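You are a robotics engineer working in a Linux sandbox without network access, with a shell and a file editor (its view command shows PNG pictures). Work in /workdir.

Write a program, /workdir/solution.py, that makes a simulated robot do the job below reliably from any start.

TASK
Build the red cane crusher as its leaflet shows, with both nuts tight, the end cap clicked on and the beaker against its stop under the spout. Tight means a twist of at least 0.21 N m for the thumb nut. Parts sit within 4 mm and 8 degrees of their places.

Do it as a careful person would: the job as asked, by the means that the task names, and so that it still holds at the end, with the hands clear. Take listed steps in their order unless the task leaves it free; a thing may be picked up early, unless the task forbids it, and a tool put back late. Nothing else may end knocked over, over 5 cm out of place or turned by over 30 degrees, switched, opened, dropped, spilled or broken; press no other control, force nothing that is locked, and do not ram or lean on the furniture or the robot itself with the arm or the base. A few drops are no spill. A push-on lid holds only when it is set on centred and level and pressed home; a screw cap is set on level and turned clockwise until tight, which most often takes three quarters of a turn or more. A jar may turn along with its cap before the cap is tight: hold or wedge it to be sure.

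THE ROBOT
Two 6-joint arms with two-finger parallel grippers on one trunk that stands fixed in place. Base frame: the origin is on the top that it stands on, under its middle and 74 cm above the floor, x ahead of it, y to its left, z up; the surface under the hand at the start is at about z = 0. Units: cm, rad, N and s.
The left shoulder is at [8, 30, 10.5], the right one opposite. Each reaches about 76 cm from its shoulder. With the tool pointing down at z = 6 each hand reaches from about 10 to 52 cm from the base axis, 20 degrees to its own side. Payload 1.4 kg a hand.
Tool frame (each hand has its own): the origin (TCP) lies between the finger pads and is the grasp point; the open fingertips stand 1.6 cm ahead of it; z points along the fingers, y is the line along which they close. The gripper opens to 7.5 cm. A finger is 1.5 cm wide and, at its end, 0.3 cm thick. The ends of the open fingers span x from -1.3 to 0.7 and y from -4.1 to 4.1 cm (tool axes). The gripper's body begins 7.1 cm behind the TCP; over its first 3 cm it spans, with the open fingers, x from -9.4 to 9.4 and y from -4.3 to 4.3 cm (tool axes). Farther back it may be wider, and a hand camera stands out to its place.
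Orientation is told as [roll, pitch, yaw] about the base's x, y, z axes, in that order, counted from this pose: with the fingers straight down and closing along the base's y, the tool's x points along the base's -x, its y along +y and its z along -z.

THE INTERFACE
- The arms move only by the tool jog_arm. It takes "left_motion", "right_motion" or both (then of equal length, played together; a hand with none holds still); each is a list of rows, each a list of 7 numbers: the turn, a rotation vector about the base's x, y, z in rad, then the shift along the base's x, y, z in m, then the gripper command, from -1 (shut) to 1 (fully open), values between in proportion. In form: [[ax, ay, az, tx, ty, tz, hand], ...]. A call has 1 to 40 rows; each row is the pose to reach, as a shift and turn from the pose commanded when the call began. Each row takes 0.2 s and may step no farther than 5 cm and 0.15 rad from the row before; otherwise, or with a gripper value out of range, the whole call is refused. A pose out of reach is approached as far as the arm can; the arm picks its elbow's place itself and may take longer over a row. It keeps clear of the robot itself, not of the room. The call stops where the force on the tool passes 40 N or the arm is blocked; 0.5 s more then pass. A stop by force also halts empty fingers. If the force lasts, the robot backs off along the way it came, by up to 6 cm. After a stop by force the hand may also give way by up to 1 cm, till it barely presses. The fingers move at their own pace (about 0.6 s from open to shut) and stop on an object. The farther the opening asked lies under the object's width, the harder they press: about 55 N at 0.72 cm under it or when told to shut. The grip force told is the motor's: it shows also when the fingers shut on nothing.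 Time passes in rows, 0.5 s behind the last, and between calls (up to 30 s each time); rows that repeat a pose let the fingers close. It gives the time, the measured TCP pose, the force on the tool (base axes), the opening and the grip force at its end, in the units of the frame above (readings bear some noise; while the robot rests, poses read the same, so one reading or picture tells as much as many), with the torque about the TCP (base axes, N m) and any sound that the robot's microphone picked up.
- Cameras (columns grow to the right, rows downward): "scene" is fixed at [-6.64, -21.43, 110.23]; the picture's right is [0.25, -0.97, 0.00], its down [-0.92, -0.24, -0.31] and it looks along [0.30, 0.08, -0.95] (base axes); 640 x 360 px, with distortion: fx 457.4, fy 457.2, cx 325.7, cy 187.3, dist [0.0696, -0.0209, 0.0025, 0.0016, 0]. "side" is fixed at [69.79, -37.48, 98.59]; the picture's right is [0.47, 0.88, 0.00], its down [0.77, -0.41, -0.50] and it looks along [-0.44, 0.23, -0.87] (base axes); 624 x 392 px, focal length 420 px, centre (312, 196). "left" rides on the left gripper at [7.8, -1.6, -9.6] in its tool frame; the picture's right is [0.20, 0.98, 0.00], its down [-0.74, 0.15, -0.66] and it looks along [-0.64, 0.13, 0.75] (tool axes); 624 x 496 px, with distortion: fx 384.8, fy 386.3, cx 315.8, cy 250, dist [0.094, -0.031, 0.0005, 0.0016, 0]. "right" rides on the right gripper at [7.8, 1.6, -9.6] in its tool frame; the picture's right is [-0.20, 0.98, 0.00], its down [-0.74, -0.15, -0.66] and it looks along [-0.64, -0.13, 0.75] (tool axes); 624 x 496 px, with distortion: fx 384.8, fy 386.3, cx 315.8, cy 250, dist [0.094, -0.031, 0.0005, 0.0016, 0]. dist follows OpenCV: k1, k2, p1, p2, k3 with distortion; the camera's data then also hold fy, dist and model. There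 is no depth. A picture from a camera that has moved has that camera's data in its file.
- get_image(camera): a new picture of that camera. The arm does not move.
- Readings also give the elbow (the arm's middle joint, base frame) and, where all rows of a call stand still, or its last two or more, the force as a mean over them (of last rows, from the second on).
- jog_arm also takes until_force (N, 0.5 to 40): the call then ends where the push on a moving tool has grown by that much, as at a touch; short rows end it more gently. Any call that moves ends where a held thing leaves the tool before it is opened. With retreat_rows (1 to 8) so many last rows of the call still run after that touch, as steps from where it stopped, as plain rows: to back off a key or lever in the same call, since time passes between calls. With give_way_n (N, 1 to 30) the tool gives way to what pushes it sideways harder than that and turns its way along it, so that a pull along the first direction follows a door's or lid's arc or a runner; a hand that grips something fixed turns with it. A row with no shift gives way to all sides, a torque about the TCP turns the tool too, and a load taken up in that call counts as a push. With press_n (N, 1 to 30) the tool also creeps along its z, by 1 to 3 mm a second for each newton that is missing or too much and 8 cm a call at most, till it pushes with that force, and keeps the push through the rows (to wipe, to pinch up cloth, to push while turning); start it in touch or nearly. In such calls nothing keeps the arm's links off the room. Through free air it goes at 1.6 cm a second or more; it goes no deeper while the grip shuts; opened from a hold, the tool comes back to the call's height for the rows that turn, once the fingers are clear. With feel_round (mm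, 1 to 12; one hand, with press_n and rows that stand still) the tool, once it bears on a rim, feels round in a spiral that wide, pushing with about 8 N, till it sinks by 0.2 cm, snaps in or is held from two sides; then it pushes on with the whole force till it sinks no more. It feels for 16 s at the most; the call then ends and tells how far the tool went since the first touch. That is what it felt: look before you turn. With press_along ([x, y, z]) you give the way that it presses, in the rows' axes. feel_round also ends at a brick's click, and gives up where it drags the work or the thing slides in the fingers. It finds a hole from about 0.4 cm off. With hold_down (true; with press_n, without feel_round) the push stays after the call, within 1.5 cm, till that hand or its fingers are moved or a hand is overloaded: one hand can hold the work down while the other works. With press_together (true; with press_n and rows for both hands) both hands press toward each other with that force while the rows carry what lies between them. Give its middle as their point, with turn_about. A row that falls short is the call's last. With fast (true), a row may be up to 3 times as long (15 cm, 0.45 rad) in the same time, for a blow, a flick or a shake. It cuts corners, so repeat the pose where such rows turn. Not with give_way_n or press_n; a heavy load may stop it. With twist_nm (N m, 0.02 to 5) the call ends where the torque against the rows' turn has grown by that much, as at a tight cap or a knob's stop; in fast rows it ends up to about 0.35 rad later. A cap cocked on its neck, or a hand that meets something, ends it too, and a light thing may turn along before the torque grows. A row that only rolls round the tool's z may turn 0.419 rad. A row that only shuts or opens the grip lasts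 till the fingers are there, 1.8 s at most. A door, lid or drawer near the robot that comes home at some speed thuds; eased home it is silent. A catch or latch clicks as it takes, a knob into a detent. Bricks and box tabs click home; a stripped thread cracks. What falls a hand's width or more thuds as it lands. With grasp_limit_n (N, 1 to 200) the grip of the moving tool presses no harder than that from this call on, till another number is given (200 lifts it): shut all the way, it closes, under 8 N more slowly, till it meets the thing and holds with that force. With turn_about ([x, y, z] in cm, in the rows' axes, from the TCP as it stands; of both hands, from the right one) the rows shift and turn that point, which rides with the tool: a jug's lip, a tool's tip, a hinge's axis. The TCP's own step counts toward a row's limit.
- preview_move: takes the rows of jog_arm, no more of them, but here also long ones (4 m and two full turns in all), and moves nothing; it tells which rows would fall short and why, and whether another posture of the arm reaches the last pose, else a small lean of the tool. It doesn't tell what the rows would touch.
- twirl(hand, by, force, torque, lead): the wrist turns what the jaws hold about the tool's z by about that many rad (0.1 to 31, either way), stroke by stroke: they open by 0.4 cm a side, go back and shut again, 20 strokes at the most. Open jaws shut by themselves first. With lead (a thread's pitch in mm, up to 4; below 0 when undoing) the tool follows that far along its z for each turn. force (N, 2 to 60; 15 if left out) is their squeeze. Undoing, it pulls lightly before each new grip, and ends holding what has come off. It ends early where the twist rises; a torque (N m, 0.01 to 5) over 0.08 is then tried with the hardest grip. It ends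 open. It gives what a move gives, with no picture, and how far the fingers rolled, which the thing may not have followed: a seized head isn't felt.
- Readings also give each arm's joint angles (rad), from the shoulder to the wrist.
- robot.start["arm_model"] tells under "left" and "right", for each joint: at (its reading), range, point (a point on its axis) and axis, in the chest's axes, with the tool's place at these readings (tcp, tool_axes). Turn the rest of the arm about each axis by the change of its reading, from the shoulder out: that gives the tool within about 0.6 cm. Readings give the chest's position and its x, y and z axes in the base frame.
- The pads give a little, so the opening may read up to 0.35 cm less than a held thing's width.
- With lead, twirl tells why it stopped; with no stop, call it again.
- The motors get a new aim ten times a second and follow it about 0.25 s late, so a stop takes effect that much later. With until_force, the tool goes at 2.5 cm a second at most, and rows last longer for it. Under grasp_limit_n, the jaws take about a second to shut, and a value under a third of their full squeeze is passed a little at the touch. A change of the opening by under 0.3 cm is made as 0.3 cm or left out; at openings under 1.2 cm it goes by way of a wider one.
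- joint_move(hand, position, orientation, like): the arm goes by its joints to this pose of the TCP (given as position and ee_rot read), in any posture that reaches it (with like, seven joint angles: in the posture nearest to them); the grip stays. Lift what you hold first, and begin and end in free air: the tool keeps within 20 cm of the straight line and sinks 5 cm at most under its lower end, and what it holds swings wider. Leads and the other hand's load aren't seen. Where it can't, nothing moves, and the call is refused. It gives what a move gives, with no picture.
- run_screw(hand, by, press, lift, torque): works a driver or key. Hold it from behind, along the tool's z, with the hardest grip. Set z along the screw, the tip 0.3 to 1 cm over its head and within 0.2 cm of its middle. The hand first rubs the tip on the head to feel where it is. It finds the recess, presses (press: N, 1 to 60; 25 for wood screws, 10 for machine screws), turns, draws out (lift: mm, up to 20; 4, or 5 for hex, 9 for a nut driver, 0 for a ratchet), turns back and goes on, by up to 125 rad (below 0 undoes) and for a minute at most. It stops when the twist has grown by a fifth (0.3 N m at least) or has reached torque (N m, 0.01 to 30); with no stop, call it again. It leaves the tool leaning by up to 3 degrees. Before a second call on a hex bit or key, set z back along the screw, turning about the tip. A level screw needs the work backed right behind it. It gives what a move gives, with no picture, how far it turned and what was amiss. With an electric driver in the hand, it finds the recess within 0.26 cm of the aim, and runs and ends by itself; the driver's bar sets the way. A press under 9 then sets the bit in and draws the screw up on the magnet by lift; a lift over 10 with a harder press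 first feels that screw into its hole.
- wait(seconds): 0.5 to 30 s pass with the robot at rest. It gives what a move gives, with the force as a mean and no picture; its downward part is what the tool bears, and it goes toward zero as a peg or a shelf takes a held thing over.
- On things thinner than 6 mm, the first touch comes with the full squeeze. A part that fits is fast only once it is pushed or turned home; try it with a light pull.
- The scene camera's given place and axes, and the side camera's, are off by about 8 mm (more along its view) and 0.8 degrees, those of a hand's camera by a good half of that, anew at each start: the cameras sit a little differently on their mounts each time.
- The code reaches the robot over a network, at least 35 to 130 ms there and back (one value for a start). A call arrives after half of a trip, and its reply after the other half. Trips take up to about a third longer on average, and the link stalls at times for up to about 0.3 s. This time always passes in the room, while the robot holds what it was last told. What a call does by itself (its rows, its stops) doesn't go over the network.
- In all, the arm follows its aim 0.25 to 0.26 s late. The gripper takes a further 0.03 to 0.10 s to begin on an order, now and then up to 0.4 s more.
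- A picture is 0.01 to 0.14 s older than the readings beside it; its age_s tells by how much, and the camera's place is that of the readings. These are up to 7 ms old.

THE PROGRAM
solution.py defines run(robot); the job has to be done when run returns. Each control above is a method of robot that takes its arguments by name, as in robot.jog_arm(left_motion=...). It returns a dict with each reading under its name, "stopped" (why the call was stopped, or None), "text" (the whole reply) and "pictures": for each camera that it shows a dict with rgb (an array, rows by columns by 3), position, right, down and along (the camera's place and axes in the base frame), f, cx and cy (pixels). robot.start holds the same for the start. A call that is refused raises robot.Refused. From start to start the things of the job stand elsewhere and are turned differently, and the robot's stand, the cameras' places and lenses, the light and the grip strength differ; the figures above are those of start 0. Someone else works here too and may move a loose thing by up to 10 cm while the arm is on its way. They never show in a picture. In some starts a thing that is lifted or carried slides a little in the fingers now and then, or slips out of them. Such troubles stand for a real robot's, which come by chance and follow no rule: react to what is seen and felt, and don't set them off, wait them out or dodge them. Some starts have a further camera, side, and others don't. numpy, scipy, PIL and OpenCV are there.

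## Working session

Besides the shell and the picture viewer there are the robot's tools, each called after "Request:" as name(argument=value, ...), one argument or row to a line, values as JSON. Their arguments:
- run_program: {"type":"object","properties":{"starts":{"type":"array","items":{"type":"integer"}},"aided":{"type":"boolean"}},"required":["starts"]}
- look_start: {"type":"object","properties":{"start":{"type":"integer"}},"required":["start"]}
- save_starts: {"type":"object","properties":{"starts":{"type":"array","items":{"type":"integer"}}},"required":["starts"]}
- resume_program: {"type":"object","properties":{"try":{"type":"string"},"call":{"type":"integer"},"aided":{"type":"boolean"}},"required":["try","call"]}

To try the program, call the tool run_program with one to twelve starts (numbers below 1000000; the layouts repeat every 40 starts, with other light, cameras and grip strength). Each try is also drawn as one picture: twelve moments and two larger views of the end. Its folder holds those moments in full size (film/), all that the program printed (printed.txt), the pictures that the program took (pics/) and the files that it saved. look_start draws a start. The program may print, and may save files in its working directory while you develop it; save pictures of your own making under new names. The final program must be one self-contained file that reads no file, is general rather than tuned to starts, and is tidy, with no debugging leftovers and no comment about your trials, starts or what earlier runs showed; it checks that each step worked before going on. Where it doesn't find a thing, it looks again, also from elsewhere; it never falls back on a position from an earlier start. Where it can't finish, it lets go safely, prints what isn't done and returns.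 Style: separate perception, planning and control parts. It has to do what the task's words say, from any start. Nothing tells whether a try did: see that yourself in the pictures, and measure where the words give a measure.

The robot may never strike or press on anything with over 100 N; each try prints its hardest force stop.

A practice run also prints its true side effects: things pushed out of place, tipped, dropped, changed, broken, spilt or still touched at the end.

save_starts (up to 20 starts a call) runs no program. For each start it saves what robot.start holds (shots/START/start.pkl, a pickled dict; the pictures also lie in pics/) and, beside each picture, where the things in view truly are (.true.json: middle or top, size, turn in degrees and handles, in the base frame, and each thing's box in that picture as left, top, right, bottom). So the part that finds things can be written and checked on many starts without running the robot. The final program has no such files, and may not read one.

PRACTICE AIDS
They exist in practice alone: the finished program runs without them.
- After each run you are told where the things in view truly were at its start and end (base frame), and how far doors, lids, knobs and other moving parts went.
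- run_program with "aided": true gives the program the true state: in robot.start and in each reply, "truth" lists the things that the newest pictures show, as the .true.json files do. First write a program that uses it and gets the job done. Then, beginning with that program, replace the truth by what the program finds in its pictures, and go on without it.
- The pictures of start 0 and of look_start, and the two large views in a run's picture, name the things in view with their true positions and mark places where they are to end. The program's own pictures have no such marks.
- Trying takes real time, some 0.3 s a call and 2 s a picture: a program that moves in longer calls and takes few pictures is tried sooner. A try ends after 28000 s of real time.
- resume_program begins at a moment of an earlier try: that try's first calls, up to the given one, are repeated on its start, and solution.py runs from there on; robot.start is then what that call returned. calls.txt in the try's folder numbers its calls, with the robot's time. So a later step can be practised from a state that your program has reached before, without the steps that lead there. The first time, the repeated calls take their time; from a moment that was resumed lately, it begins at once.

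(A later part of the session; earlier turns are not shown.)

```bash
cd /workdir && sed -n 22p tmp/d2.py | cut -c300-600; cat >> src/c_shape.py <<'E'
@dataclass(eq=False)
class Kind:
    """A kind of part, with its z along its axis. `tints` are the colours that it shows, `rests` the tilts about its x
    in which it lies, `fold` how often it repeats about its axis (0 if it is round), and `grips` holds the points on
    it about which the fingers may close, with its width there."""
    name: str
    shape: Shape
    tints: tuple = ()
    rests: tuple = (0,)
    fold: int = 0
    grips: tuple = ()
    mass: float = 0.02

    def __post_init__(self):
        rims = [carry(s.at, np.r_[heading(np.arange(16) * np.pi / 8) * s.half + end * s.half * Z] if s.round
                      else lattice((-1, 1), (-1, 1), [end]) * s.half) for s in self.shape.rough for end in (-1, 1)]
        self.corners = np.concatenate(rims)
        self.balls = np.concatenate([_balls_of(solid) for solid in self.shape.rough])

    def resting(self, axes, middle, level):
        """The pose in which the part, so turned, stands on a level with its middle over a point."""
        origin = np.r_[middle[:2], 0] - axes @ self.shape.middle
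        origin[2] = level - (self.corners @ axes[2]).min()
        return pose(origin, axes)


def _balls_of(solid):
    radius = min(solid.half.min(), 1.2)
    counts = np.ceil(2 * (solid.half - radius) / max(radius, 0.6) - 0.01).astype(int) + 1
    points = lattice(*[np.linspace(radius - half, half - radius, n) for half, n in zip(solid.half, counts)])
    if solid.round:
        points[:, :2] *= np.abs(points[:, :2]).max(1, keepdims=True) / np.maximum(norm(points[:, :2], True), 1e-9)
    return np.c_[carry(solid.at, points), np.full(len(points), 1.15 * radius)]


SOCKETS = ((-3.1, 1.55), (3.1, 1.55), (0.0, 4.85))
STUDS = ((-8.2, 3.2), (8.2, 3.2))
BOARD_TOP, BASE_TOP, TRAY_FLOOR, SOCKET_TOP, STUD_TOP = 1.2, 1.6, 8.0, 9.2, 18.6
STOP_MIDDLE = np.array([0.0, -5.62, 0.0])


def _base_shape():
    fine = [block((-11.5, 11.5), (-9, 9), (0, BASE_TOP)), block((-7, 7), (0.45, 5.95), (BASE_TOP, 7)),
            block((-10.5, 10.5), (-1.3, 7.7), (7, TRAY_FLOOR)), block((-1.3, 1.3), (-4, -1.3), (7.7, 7.95)),
            block((-10.5, 10.5), (7.4, 7.7), (TRAY_FLOOR, 8.7))]
    for side in (-1, 1):
        fine += [block((10.2 * side, 10.5 * side), (-1.3, 7.4), (TRAY_FLOOR, 8.7)),
                 block((1.0 * side, 10.2 * side), (-1.3, -1.0), (TRAY_FLOOR, 8.7)),
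                 block((1.1 * side, 1.3 * side), (-4, -1.3), (7.95, 8.2))]
    fine += [tube(0.4, TRAY_FLOOR, STUD_TOP, at=at) for at in STUDS]
    fine += [tube(1.41, TRAY_FLOOR, SOCKET_TOP, 0.92, at) for at in SOCKETS]
    stop = [block((2.63, 2.93), (-1.18, 1.18), (BASE_TOP, 2.35)).moved(pose(STOP_MIDDLE) @ spin(k * np.pi / 4))
            for k in range(5)]
    return Shape(fine, fine + stop, pitch=0.3)


def _roll_shape(top):
    return Shape([tube(0.59, 0, 1.5), tube(2.14, 1.5, 7.4), tube(0.59, 7.4, top)], pitch=0.2)


def _gear_shape():
    tooth = np.array([[1.82, -0.29, 0], [2.2, -0.23, 0], [2.55, -0.09, 0]])
    outline = np.concatenate([carry(spin(k * np.pi / 6), np.r_[tooth, tooth[::-1] * [1, -1, 1]]) for k in range(12)])
    sides = list(zip(outline, np.roll(outline, -1, 0)))
    teeth = [block((1.7, 2.45), (-0.15, 0.15), (0, 1), smooth=True).moved(spin(k * np.pi / 6)) for k in range(12)]
    return Shape([tube(1.2, 1, 2, 0.63), tube(1.82, 0, 1, 0.63, smooth=True)] + teeth,
                 [tube(1.2, 1, 2), tube(2.55, 0, 1)], rings=[(0, 0, 0, 0.6, -1)],
                 lines=[(a, b, unit(np.cross(b - a, Z))) for a, b in sides] + [(a + Z, b + Z, Z) for a, b in sides])


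def _crank_shape():
    end = (8.8, 0)
    arm = [tube(1.3, 0, 2, 0.62), block((1, 8.8), (-0.73, 0.73), (0.4, 1.3)), tube(1, 0, 1.6, at=end)]
    handle = [tube(r, z0, z1, at=end, smooth=True) for r, z0, z1 in ((0.85, 1.6, 2.8), (1.1, 2.8, 5.4), (1, 5.4, 6.25))]
    return Shape(arm + handle, arm + [tube(1.15, 1.6, 6.6, at=end)], rings=[(*end, 6.6, 0.6, 1)], pitch=0.2)


def _plate_shape():
    holes = [(x, y - 3.2, 0.46) for x, y in STUDS] + [(x, y - 3.2, 0.93) for x, y in SOCKETS]
    return Shape([block((-10, 10), (-3, 3), (0, 0.8), holes)], pitch=0.2)


BASE = Kind("base", _base_shape())
BUSH = Kind("bush", Shape([tube(0.87, 0, 1.1, 0.63), tube(1.25, 1.1, 1.55, 0.63, smooth=True),
                           tube(1.25, 1.1, 1.7, 0.78)], [tube(0.87, 0, 1.1), tube(1.25, 1.1, 1.7)]),
            ("brass",), (0, 180, 71, 90), 0, [((0, 0, 1.4), 2.5)])
SHORT_ROLL = Kind("short roll", _roll_shape(11.3), ("grey", "dark"), (0, 90), 0, [((0, 0, 5.0), 4.28)], 0.3)
LONG_ROLL = Kind("long roll", _roll_shape(14.4), ("grey", "dark"), (0, 90), 0, [((0, 0, 5.0), 4.28)], 0.3)
SLEEVE = Kind("sleeve", Shape([tube(0.94, 0, 8.3, 0.55)]), ("dark",), (0, 90), 0, [((0, 0, 6.0), 1.88)], 0.05)
PLATE = Kind("top plate", _plate_shape(), ("red",), (0, 180), 1, [((0, 0, 0.4), 6.0)], 0.2)
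NUT = Kind("thumb nut", Shape([tube(0.87, 0, 0.5, 0.5), tube(1.47, 0.5, 1.5, 0.42)]), ("brass",), (0, 180, 90), 0,
           [((0, 0, 1.0), 2.9)])
GEAR = Kind("gear", _gear_shape(), ("dark",), (0, 180), 12, [((0, 0, 1.5), 2.4)], 0.05)
CRANK = Kind("crank", _crank_shape(), ("grey",), (0, 90, -90), 1, [((0, 0, 1.0), 2.6)], 0.08)
CAP = Kind("end cap", Shape([tube(1.2, 0, 1.3)], [tube(1.2, 0, 1.7)]), ("dark",), (0, 180, 90), 0, [((0, 0, 0.8), 2.4)])
BEAKER = Kind("beaker", Shape([tube(2.52, 0, 0.2, smooth=True), tube(2.52, 0, 4.8, 2.37)], [tube(2.52, 0, 4.8)],
                              pitch=0.25), ("grey",), (0, 90), 0, [((0, 0, 3.0), 5.04)], 0.04)
HOLDER = Kind("wooden ring", Shape([tube(1.6, 0, 1.7, 0.66)]))
COUNTS = {BUSH: 6, SHORT_ROLL: 2, LONG_ROLL: 1, SLEEVE: 2, PLATE: 1, NUT: 2, GEAR: 3, CRANK: 1, CAP: 1, BEAKER: 1}


E
cat > tmp/c1.py <<'E'
exec(open('/workdir/dev/lib.py').read())
for run in sys.argv[1:]:
    P,M=survey(run);t=time.process_time();C=Calibration(M,P);print(run,'%.1fs'%(time.process_time()-t),len(C.view),C.support.astype(int));showm(M)
    pickle.dump((M['left'].values,M['right'].values,C.strays,C.view,C.point,C.slopes,C.points),open(f'/workdir/tmp/U{run[4:]}.pkl','wb'))
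E
python3 tmp/c1.py 011_start0 011_start1 011_start2
```

```text
rue)],rings=[(*L,p['top'],p['tr'],1),(*L,p['top']-p['ch'],p['h2']-.05,1)])
011_start0 8.1s 2485 [119 147  77  64  66  15 144  68   0   0   0   0   0   0  55 123 114 112 115  49 185 107 234 130   0  86  69  69  68  12   0]
   left off [ 0.05  0.2   0.17 -0.44  0.42 -0.6 ] sag [-0.    0.05  0.1   0.32  0.8   0.5 ] mount [-0.55  0.    0.27] [ 0.12 -0.46  0.08] foot [ 0.09 -0.37 -0.05] [ 1.3   0.24 -0.05]
   right off [ 0.1  -0.11 -1.18 -5.05 -0.36  1.98] sag [-0.    0.04  0.1   0.25  1.08  0.5 ] mount [-0.1   0.03 -0.  ] [-0.04  0.37 -0.42] foot [-0.06  0.37  0.1 ] [-1.28 -0.24  0.04]
011_start1 7.6s 1986 [ 82 103  51  15  29   0  71  33   0   0   0   0   0   0  45  97  86 118 117  56 159 105 202 118   0  70  73  59  67  19   5]
   left off [-0.06  0.27 -0.05  0.53 -2.15 -1.5 ] sag [0.   0.05 0.11 0.34 1.07 0.5 ] mount [-0.4  -0.11  0.2 ] [-0.01 -0.12  0.1 ] foot [ 0.04 -0.34  0.06] [-0.03  0.28 -0.16]
   right off [-0.06 -0.35  0.18  1.92 -0.51  3.76] sag [-0.    0.06  0.1   0.3   0.85  0.5 ] mount [-0.12  0.31  0.41] [ 0.18 -0.12  0.09] foot [ 0.06  0.35 -0.07] [ 0.09 -0.28  0.15]
011_start2 6.5s 586 [  4   0   0   0   0   5   4   0  16  20  31   0   0   1  11   9   4   6  16  14  15  16   7 108  64  82  53  52   2   3   0]
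   left off [ 0.03  0.3   0.12 -2.37 -1.16 -1.65] sag [0.   0.04 0.09 0.3  0.93 0.5 ] mount [-0.17 -0.15  0.22] [ 0.13 -0.16 -0.42] foot [ 0.08  0.09 -0.03] [-0.88  0.05 -0.  ]
   right off [-0.01  0.37  0.28  2.33 -0.05 -0.57] sag [0.   0.09 0.11 0.31 1.05 0.5 ] mount [-0.09 -0.19 -0.11] [-0.01  0.11 -0.08] foot [-0.07 -0.1  -0.01] [ 0.88 -0.05  0.01]
```

```bash
cd /workdir && cat > tmp/t1.py <<'E'
exec(open('/workdir/dev/lib.py').read())
A=[]
for s in range(40):
    T=truth(s);b=[t for t in T if t['name']=='crusher base'][0]['centre'];c=np.array([t['centre'] for t in T]);pl=[t for t in T if t['name']=='top plate'][0]['centre']
    A.append([b[0],b[1],c[:,1].min()-b[1],c[:,1].max()-b[1],pl[1]-b[1],c[:,0].min(),c[:,0].max()])
A=np.array(A);print(A.min(0),A.max(0));print(np.sort(A[:,1]));print(np.sort(A[:,3]))
import json
for s in range(0,40,5):
    j=json.load(open(f'shots/{s}/pics/000_scene.json'));print(s,j.get('position'),j.get('along'))
ims=[cv2.imread(f'shots/{s}/pics/000_scene.png') for s in (3,8,13,17,21,26,30,34,38)];mont(ims,3,scale=.8)
E
python3 tmp/t1.py
```

```text
[ 21.8 -17.8 -47.5  40.3 -38.    7.1  36. ] [ 34.9  28.5 -38.7  53.9 -28.   18.8  54.6]
[-17.8 -17.6 -17.  -15.6 -15.6 -15.6  -8.6  -8.   -7.3  -7.   -6.7  -6.5  -6.5  -6.4  -6.3  -6.2  -5.9  -5.9  -4.9  -2.9   0.4   2.4   2.8   2.9   3.4   3.5   3.7   4.1
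   8.5  10.6  11.4  12.6  12.7  13.2  21.2  21.9  22.1  22.6  28.5  28.5]
[40.3 41.2 42.2 42.7 42.8 43.6 43.7 43.8 43.9 43.9 44.  44.5 44.6 44.8 45.2 45.3 45.3 45.3 46.6 47.4 47.8 47.8 47.9 48.  48.1 48.2 48.5 48.5 48.7 48.8 49.2 49.3 49.3
 49.4 51.4 51.5 52.  52.2 53.7 53.9]
0 [-6.64, -21.43, 110.23] [0.3046, 0.0796, -0.9491]
5 [-8.78, -15.68, 108.36] [0.2982, 0.0511, -0.9531]
10 [-12.94, 47.82, 145.59] [0.2763, -0.2536, -0.927]
15 [-0.58, -13.21, 111.92] [0.226, 0.0624, -0.9721]
20 [28.65, -14.18, 113.67] [-0.0694, 0.0607, -0.9957]
25 [35.14, 35.11, 146.8] [-0.1287, -0.2228, -0.9663]
30 [-6.37, 119.49, 96.68] [0.2371, -0.7203, -0.6519]
35 [8.91, -3.46, 113.99] [0.0322, 0.1627, -0.9862]
```

View /workdir/tmp/a.png

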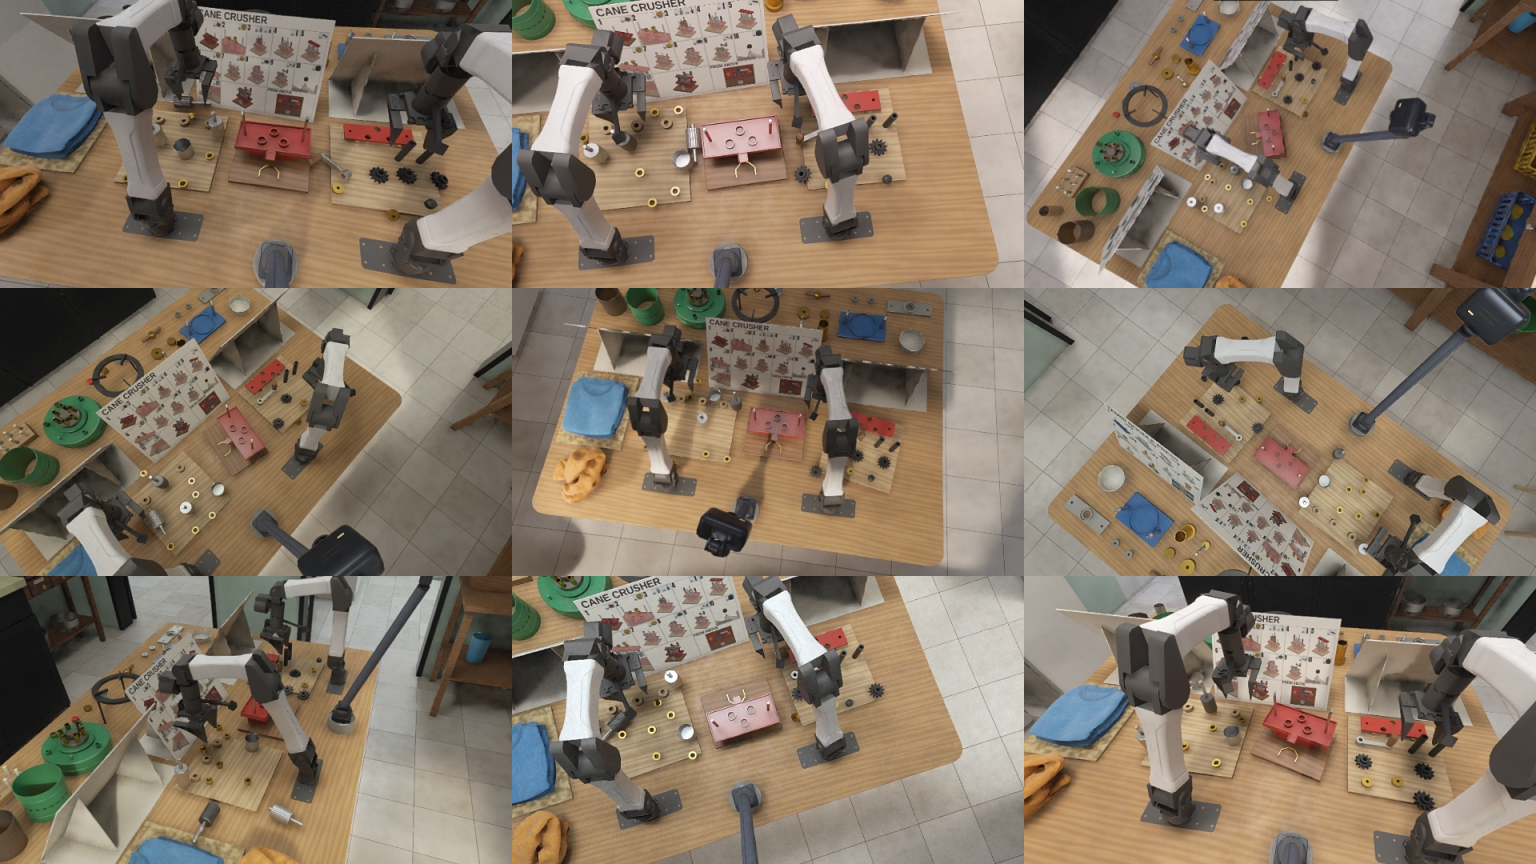

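```bash
cd /workdir && cat > tmp/t2.py <<'E'
exec(open('/workdir/dev/lib.py').read())
ims=[]
for run,ks in(('011_start2',(10,24,17)),('011_start1',(7,21))):
    P,M=survey(run)
    for k in ks:
        p=P[k];L=np.log(cv2.GaussianBlur(p.rgb.astype(np.float32),(0,0),1.0)+12)
        w=L[...,0]-L[...,2];m=L[...,0]+L[...,2]-2*L[...,1]
        f=lambda a:cv2.applyColorMap(np.clip(a*255,0,255).astype(np.uint8),cv2.COLORMAP_TURBO)[::-1,::-1]
        ims+=[p.rgb[::-1,::-1,::-1],f((w+0.2)/1.4),f((m+0.5)/1.0)]
mont([np.ascontiguousarray(i[130:]) for i in ims],3,scale=.75)
E
python3 tmp/t2.py
```

```text
(no output)
```

View /workdir/tmp/a.png

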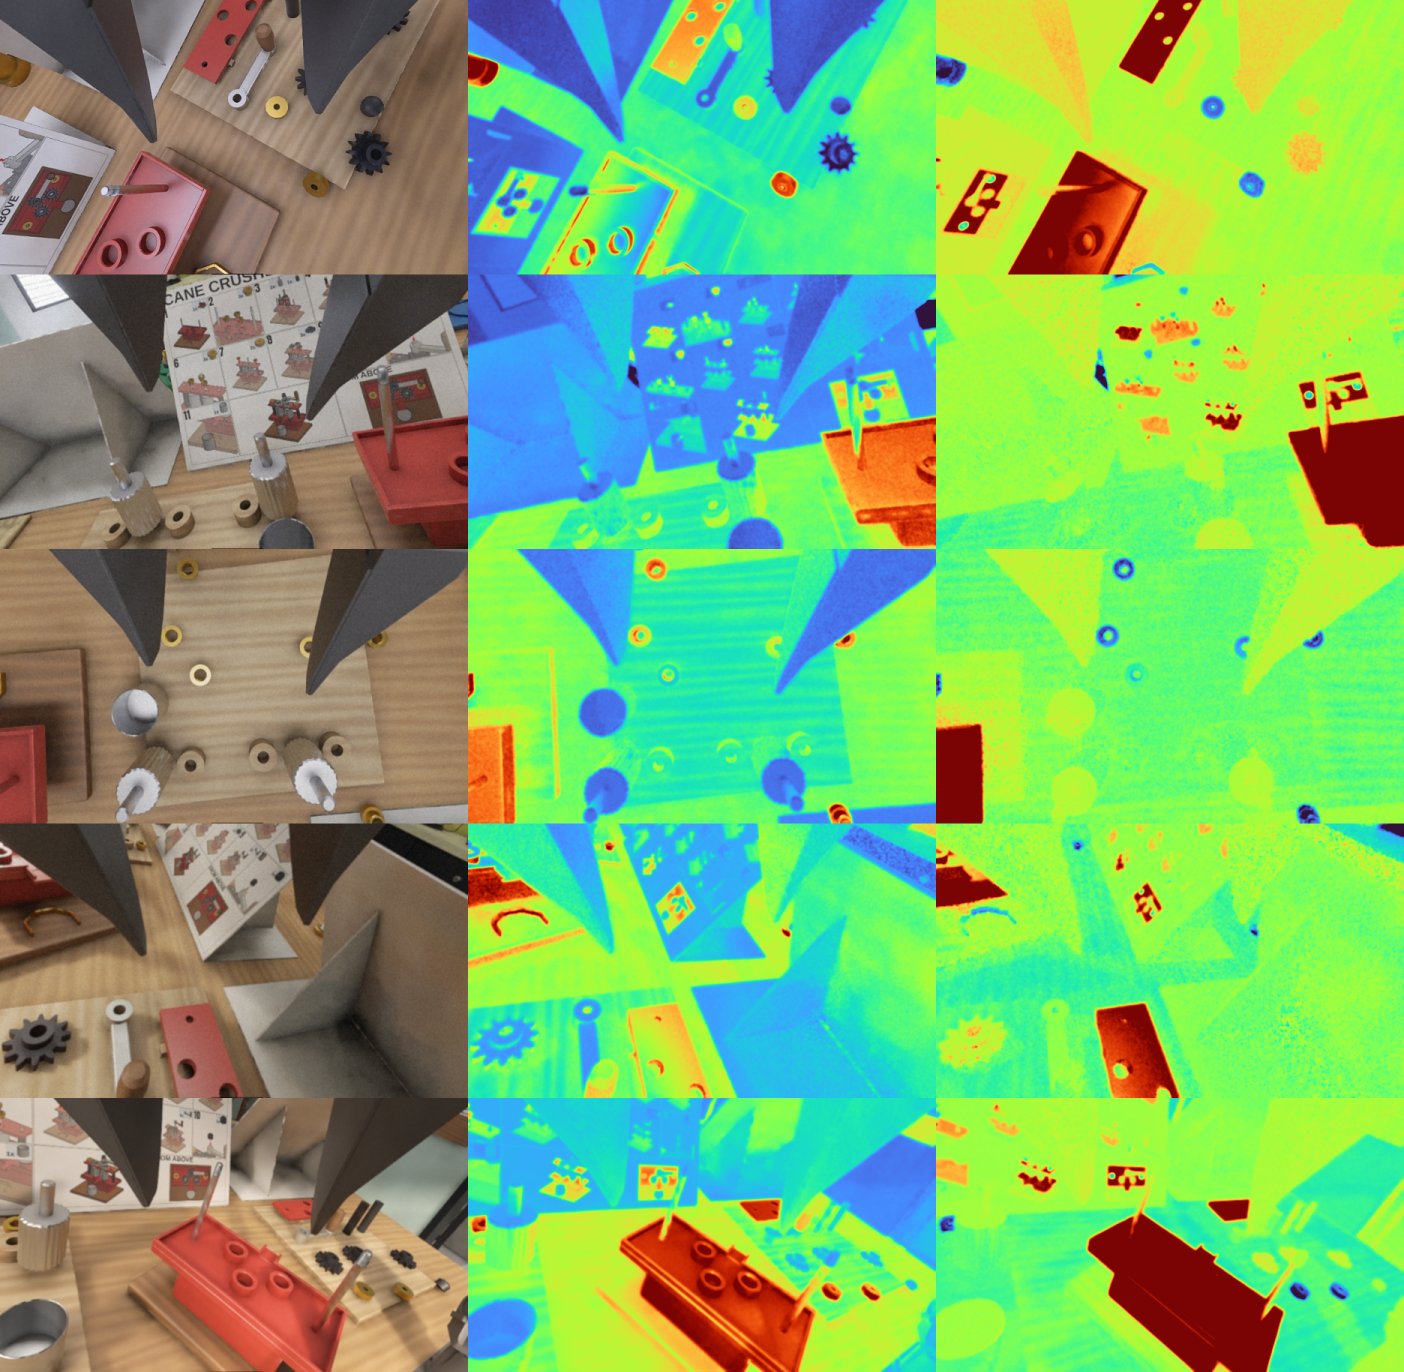

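```bash
cd /workdir && python3 - <<'E'
import re
s=open('src/d_sight.py').read()
s=s.replace('''        """Points, normals and weights of the samples, with how many pixels off the nearest good edge lies."""
        points, pixels, normals, weights = self.lay()
''','''        """Points, normals and weights of the samples, with how many pixels off the nearest good edge lies. Beyond a
        reach of 3 pixels the outline is matched as a whole."""
        points, pixels, normals, weights = self.lay()
        if reach > 3:
            steps = 1.4 * np.arange(-round(reach / 1.4), round(reach / 1.4) + 1)
            shifts = lattice(steps, steps)[:, ::-1]
            scores, weight = self.scores(len(steps) // 2, 1.4)
            merit = cv2.GaussianBlur(scores, (0, 0), 0.7).ravel() * (1 - 0.15 * dot(shifts, shifts) / reach ** 2)
            return points, normals, weights * np.clip(merit.max() / (weight + 2), 0, 1), normals @ shifts[merit.argmax()]
''')
s=s.replace('''    def forget(self):
''','''    def hues(self):
        """Warmth, reddishness and log brightness."""
        mix = np.array([[1, 0, -1], [1, -2, 1], [0.3, 0.5, 0.2]], np.float32)
        return np.log(cv2.GaussianBlur(self.rgb, (0, 0), 1.0).astype(np.float32) + 12) @ mix.T

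    def forget(self):
''')
s+='''def seek(shape, at, pictures, shifts, screens=()):
    """The shift of a pose at which a shape's edges best meet the pictures': (evidence, agreement, shifted pose)."""
    middle, frame = carry(at, shape.middle), Frame(at, None)
    total, weight = np.zeros(len(shifts)), 0.0
    for picture in pictures:
        pixels = picture.project(np.r_[[middle], middle + shifts])[0]
        offsets = (pixels[1:] - pixels[0]) / 1.4
        reach = int(min(np.abs(offsets).max() + 1, 22))
        scores, seen = Outline(picture, shape, frame, screens).scores(reach, 1.4)
        total += sample(cv2.dilate(scores, None) * 0.4 + scores * 0.6, (offsets + reach)[None])[0]
        weight += seen
    return total.max() - 0.27 * weight, total.max() / (weight + 4), shifted(at, shifts[total.argmax()])


'''
open('src/d_sight.py','w').write(s)
s=open('src/e_calib.py').read()
s=s.replace('''    def anchor(self, marks):''','''    def anchor(self, marks, reaches):''').replace("for reach in (2.5, 2, 2, 1.6, 1.6):","for reach in reaches:")
open('src/e_calib.py','w').write(s)
s=open('src/i_drive.py').read()
s=s.replace('''        wrist = Frame(self.tool(hand), doubt(0.2 * DEG, 0.08))
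''','''        frame = Frame(self.tool(hand) @ self.arms[hand].mount(), doubt(0.2 * DEG, 0.08))
''').replace("Frame(self.arms[hand].mount(), None, wrist), balls)","frame, balls)")
open('src/i_drive.py','w').write(s)
E
cat > src/f_find.py <<'E'
# ======================================================================================================================
# Perception: finding things on the table
# ======================================================================================================================

TINTS = ("red", "brass", "grey", "dark", "odd")


def ramp(values, low, high):
    return np.clip((values - low) / (high - low), 0, 1)


def disc(radius):
    return cv2.getStructuringElement(cv2.MORPH_ELLIPSE, (2 * int(round(radius)) + 1,) * 2)


class Chart:
    """A grid over a part of the table."""

    def __init__(self, low, high, pitch):
        self.low, self.pitch = np.array(low, float), pitch
        axes = [np.arange(a, b, pitch) for a, b in zip(low, high)]
        self.places = lattice(*axes).reshape(len(axes[0]), -1, 2)

    def points(self, z):
        return np.dstack([self.places, np.full(self.places.shape[:2], z)])

    def read(self, values, points):
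        cells = (np.reshape(points, (-1, np.shape(points)[-1]))[:, :2] - self.low) / self.pitch
        return ndimage.map_coordinates(values, cells.T, order=1, mode="nearest").reshape(np.shape(points)[:-1])

    def peaks(self, values, least, apart):
        """Places and values of the peaks, the highest first."""
        top = (values >= cv2.dilate(values, disc(apart / self.pitch))) & (values > least)
        order = np.argsort(-values[top])
        return list(zip(self.places[top][order], values[top][order]))


def wood_hues(pictures):
    """For each hand, the warmth and the reddishness of the table's wood in its pictures."""
    points, found = Chart((10, -50), (44, 60), 1.5).points(0.5).reshape(-1, 3), {}
    for picture in pictures:
        pixels = picture.project(points[picture.shows(points)])[0]
        if len(pixels):
            found.setdefault(picture.hand, []).append(sample(picture.hues(), pixels[None])[0, :, :2])
    return {hand: np.median(np.concatenate(hues), 0) for hand, hues in found.items()}


def tints_of(picture, wood):
    """How much each pixel has of each of the tints, and last whether it is clear of the robot."""
    hues, clear = picture.hues(), picture.clear_of_robot() > 0
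    warmth, red = np.moveaxis(hues[..., :2] - wood[picture.hand], -1, 0)
    small = np.clip(cv2.resize(hues[..., 2], None, fx=0.25, fy=0.25) * 45, 0, 255).astype(np.uint8)
    around = cv2.resize(cv2.medianBlur(small, 17), tuple(picture.size)) / 45
    tints = [ramp(red, 0.17, 0.32), ramp(-red, 0.07, 0.22), ramp(-warmth, 0.17, 0.33),
             ramp(around - hues[..., 2], 0.25, 0.6), ramp(np.hypot(warmth, 1.5 * red), 0.18, 0.3), clear]
    return (np.dstack(tints) * clear[..., None]).astype(np.float32)


def overview(pictures, wood, chart, levels, screens=()):
    """The mean tints that the pictures show at the chart's points on each level, and how well these are seen."""
    points = np.array([chart.points(z) for z in levels])
    sums = np.zeros(points.shape[:-1] + (len(TINTS) + 1,), np.float32)
    for picture in pictures:
        rays = points - picture.eye()
        near = dot(unit(rays), picture.frame.world()[:3, 2]) > 0.65
        pixels, rays = picture.project(points[near])[0], rays[near]
        weights = np.all((pixels > 2) & (pixels < picture.size - 3), -1) * np.minimum(1, 34 / norm(rays)) ** 2.5
        weights *= ramp(-unit(rays)[:, 2], 0.2, 0.6)
        weights[weights > 0] *= unhidden(points[near][weights > 0], picture.eye(), screens)
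        columns, rows = np.clip(np.round(pixels).astype(int), 0, picture.size - 1).T
        sums[near] += tints_of(picture, wood)[rows, columns] * weights[:, None]
    return dict(zip(TINTS, np.moveaxis(sums[..., :-1] / (sums[..., -1:] + 0.03), -1, 0))), sums[..., -1]


def find_tray(pictures):
    """The middle and the heading of the base's red tray, roughly, or None."""
    chart = Chart((6, -36), (52, 46), 0.5)
    tints, seen = overview(pictures, wood_hues(pictures), chart, [8.3])
    redness = (tints["red"][0] - 0.4) * ramp(seen[0], 0, 0.3)
    offsets, best = lattice(*[np.arange(-14, 14.1, 0.5)] * 2), (0.12, None, None)
    for angle in np.arange(0, np.pi, 3 * DEG):
        beyond = (np.abs(offsets @ rot_about(Z, angle)[:2, :2]) - (10.5, 4.5)).max(1).reshape(57, 57)
        inside, rim = beyond < 0, (beyond > 0) & (beyond < 2.5)
        fit = cv2.filter2D(redness, -1, (inside / inside.sum() - 0.6 * rim / rim.sum()).astype(np.float32))
        if fit.max() > best[0]:
            best = fit.max(), chart.places.reshape(-1, 2)[fit.argmax()], angle
    return best[1:] if best[1] is not None else None


def find_base(pictures):
    """The base's pose, as far as roughly calibrated pictures tell it."""
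    tray = find_tray(pictures)
    if tray is None:
        raise Trouble("the crusher's base is not to be seen")
    best = (0.0, None)
    for angle in tray[1] + np.array([0, np.pi]):
        frame = Frame(pose((*tray[0], 0)) @ spin(angle) @ pose((0, -3.2, 0)), doubt([DEG, DEG, 5 * DEG], 1.0))
        cameras = [(picture, picture.frame) for picture in pictures]
        for picture, camera in cameras:
            picture.frame = Frame(camera.at, doubt(0.4 * DEG, 0.25))
        for reaches in ((20, 12), (7, 4, 3), (3, 2.5, 2)):
            outlines = [o for o in (Outline(p, BASE.shape, frame) for p in pictures) if o.share > 0.4]
            settle(outlines, reaches=reaches, keep=False)
        best = max(best, (agreement(outlines)[0], frame.at), key=lambda found: found[0])
        for picture, camera in cameras:
            picture.frame = camera
    if best[0] < 0.3:
        raise Trouble("the crusher's base is not to be seen")
    return best[1]


E
cat > tmp/s1.py <<'E'
PARK=np.array([-1.1,-0.3,1.25,1.4,1.57,0])
def run(robot):
    robot=Spy(robot);d=Driver(robot);rng=np.random.default_rng(1);t0=time.time()
    for h in HANDS:
        t=d.tool(h);az=-SIDE[h]*d.joints(h)[0]
        d.play(h,d.line(h,nudged(t,np.r_[-0.45*heading(az+np.pi/2),-2,0,13]),step=2))
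    def space(h): return Space(d.arms[h],hand_balls(h,7.5),[block((43,90),(-100,100),(0,27.5))],d.balls(OTHER[h]),floor=19)
    def go(h,q): d.follow(h,space(h).path(d.joints(h),q,rng))
    def cells(x0,x1,y0,y1,z=2.):
        c=Chart((x0,y0),(x1,y1),3.).points(z).reshape(-1,3);return c[np.min([norm(c[:,:2]-k) for k in((0,0),(6,30),(6,-30))],0)>6]
    P=[]
    def look(h,*groups):
        V=[]
        for c,n,dist,early in groups: V+=plan_views(space(h),d.lenses[h],c,n,dist,rng,earlier=early,tries=500)
        for q in in_short_order(d.joints(h),V):
            try: go(h,q)
            except Trouble as e: print(e);continue
            P.append(d.picture(h))
    go('left',PARK)
    look('right',(cells(18,42,-25,36,8.),4,(36,55),[]))
    (bx,by),ang=find_tray(P)
    base=np.r_[cells(bx-7,bx+7,by-8,by+8,8.)];leaf=np.array([(50+z/2,by+y,z) for y in range(-4,30,5) for z in (3,10,17,24)])
    for h,n,lo,hi in(('right',11,-56,12),('left',14,-2,61)):
        look(h,(base,4,(24,48),[]),(leaf,4,(26,55),[]),(cells(5,57,by+lo,by+hi),n,(26,48),P))
        if h=='right': go(h,PARK)
    print(len(P),'pictures %.0f s real, %.0f cpu; tray %.1f %.1f %.0f'%(time.time()-t0,time.process_time(),bx,by,ang/DEG))
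E
cat >> dev/lib.py <<'E'
def calib(run):
    """survey pictures with their (cached) unanchored calibration"""
    P,M=survey(run);f=f'/workdir/tmp/U{run}.pkl'
    if not os.path.exists(f):
        C=Calibration(M,P);pickle.dump((M['left'].values,M['right'].values,{k:v for k,v in vars(C).items() if k not in('arms','pictures')}),open(f,'wb'));return P,M,C
    M['left'].values,M['right'].values,v=pickle.load(open(f,'rb'));C=Calibration.__new__(Calibration);vars(C).update(v,arms=M,pictures=P);C._place_cameras();return P,M,C
def tbase(s):
    b=[t for t in truth(s%40) if t['name']=='crusher base'][0];return b['centre'][:2],b['yaw']
E
cat > tmp/t3.py <<'E'
exec(open('/workdir/dev/lib.py').read())
for run in sys.argv[1:]:
    P,M=survey(run);print(find_tray(P[:14]))
    P,M,C=calib(run);t=time.process_time();b=find_base(P);print(run,tbase(int(run.split('start')[1])),b[:3,3],yaw_of(b)/DEG,b[:3,2]/DEG,'%.1fs'%(time.process_time()-t))
    f=Frame(b,doubt([.02*DEG,.02*DEG,.2],[3,3,.01]));C.anchor([(BASE.shape,f,pose((*b[:2,3],0))@spin(yaw_of(b)))],(14,10,7,4,3,2.5,2,1.6));b=f.at
    O=[o for o in (Outline(p,BASE.shape,f) for p in P) if o.share>.25]
    print(b[:3,3],yaw_of(b)/DEG,b[:3,2]/DEG,'%.1fs'%(time.process_time()-t),np.array([agreement([o])[0] for o in O]));showm(M)
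E
python3 tmp/t3.py 011_start0 011_start1 011_start2
```

```text
(array([ 21.5, -10. ]), np.float64(1.8325957145940461))
011_start0 ([24.2, -6.3], 106.0) [25.27 -6.09 -0.18] 107.18495650024067 [ 0.08 -0.05 57.3 ] 2.5s
[25.25 -6.16 -0.  ] 106.94819475759817 [ 0.  -0.  57.3] 4.5s [0.59 0.49 0.47 0.43 0.49 0.59 0.55 0.66 0.62]
   left off [ 0.07  0.18  0.31 -0.53  0.47 -0.57] sag [-0.    0.06  0.08  0.35  0.78  0.5 ] mount [-0.56 -0.03  0.27] [ 0.15 -0.48  0.07] foot [-0.19 -0.62 -0.07] [1.23 0.17 0.05]
   right off [ 0.12 -0.53 -1.27 -4.74 -0.25  1.89] sag [-0.    0.07  0.09  0.26  0.99  0.5 ] mount [-0.12  0.03  0.02] [-0.03  0.3  -0.37] foot [-0.2   0.15  0.12] [-1.24 -0.17  0.23]
(array([24.5, -2. ]), np.float64(0.471238898038469))
011_start1 ([24.8, -6.5], 25.0) [23.89 -6.56 -0.17] 24.40877348978029 [ 0.5   0.09 57.29] 2.7s
[23.98 -6.49  0.  ] 24.496922220419496 [ 0.   0.  57.3] 4.9s [0.56 0.53 0.53 0.51 0.48 0.56 0.33 0.52 0.64 0.68 0.57 0.62]
   left off [-0.14  0.48 -0.53  0.79 -2.14 -1.51] sag [0.   0.04 0.11 0.33 1.09 0.5 ] mount [-0.41 -0.11  0.2 ] [ 0.05 -0.15  0.09] foot [ 0.23 -1.01  0.14] [-0.15  0.36 -0.13]
   right off [-0.15 -0.34  0.17  1.75 -0.74  3.56] sag [0.   0.05 0.11 0.31 0.72 0.5 ] mount [-0.15  0.18  0.41] [ 0.4  -0.14  0.1 ] foot [-0.03 -0.4  -0.15] [ 0.01 -0.39  0.1 ]
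(array([37. , 22.5]), np.float64(1.5707963267948968))
011_start2 ([33.6, 21.2], -92.0) [33.11 20.66 -0.19] -92.82901493893321 [ 0.22  0.42 57.29] 2.6s
[33.07 20.86 -0.  ] -92.93848749327476 [ 0.   0.  57.3] 5.0s [0.61 0.49 0.49 0.58 0.64 0.48 0.56 0.65 0.53 0.52 0.57]
   left off [ 0.14 -0.16  0.02 -1.86 -0.96 -1.76] sag [-0.    0.07  0.09  0.3   0.79  0.5 ] mount [-0.19  0.06  0.25] [-0.21 -0.16 -0.47] foot [ 0.31 -0.03 -0.14] [-0.9  -0.17  0.31]
   right off [ 0.11  0.13  0.25  2.47  0.27 -0.38] sag [-0.    0.11  0.11  0.3   0.74  0.5 ] mount [ 0.01 -0.19 -0.11] [-0.12  0.15 -0.23] foot [ 0.47 -0.26  0.11] [ 0.71  0.15 -0.26]
```

```bash
cd /workdir && ./mk.sh tmp/s1.py && python3 - <<'E'
import sys;sys.path.insert(0,'tmp')
from truth import truth
for s in range(40):
    T=truth(s)
    print(s,' '.join(f"{t['name'].split()[-1][:2]}{t['centre'][0]:.0f}/{t['tilt']:.0f}" for t in T if t['tilt']>5 or t['centre'][0]>46 or t['centre'][0]<13),end=' | ')
E
```

```text
0 bu39/180 ro48/90 | 1 bu15/6 | 2 bu49/180 bu28/6 ro7/90 ge17/25 | 3 bu41/71 ro48/90 | 4 ro42/90 ge30/21 | 5 ro46/90 | 6 bu36/180 bu21/180 | 7 bu15/6 ro44/90 | 8 bu39/6 ro34/91 ge22/21 | 9 bu37/180 ro8/90 | 10 bu46/180 | 11 bu16/7 ro31/90 | 12 bu12/0 bu22/180 ro42/90 ge38/23 | 13 bu13/180 | 14 bu15/180 bu26/180 ro48/90 ge23/21 | 15 bu16/6 bu31/180 bu45/71 ro50/90 ro45/90 | 16 bu35/90 bu46/180 bu24/180 ro30/90 ro32/98 | 17 bu48/171 ro29/90 | 18 bu44/78 ro54/90 ge39/21 | 19 bu41/180 bu43/75 ro49/94 ge43/27 | 20 be32/27 | 21 bu19/180 bu13/180 bu49/172 ge18/22 | 22 bu8/180 | 23 bu28/180 bu38/90 ro7/90 ro48/90 | 24 ro47/90 ro34/90 | 25 bu41/7 bu26/180 bu18/180 | 26 ge17/23 | 27 ro18/88 | 28 bu35/180 | 29 bu46/73 bu36/6 | 30 bu43/180 ro30/90 ro9/90 ge25/28 | 31 bu16/72 bu16/90 ro35/90 | 32 ro51/90 | 33 bu29/180 bu42/180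 | 34 ro34/90 ro35/104 | 35 bu17/7 | 36 bu18/180 ro55/90 ge19/23 | 37 be28/25 bu42/180 bu30/6 ro34/90 | 38 bu31/180 ro54/90 | 39 bu43/72 ro30/90 | 
```

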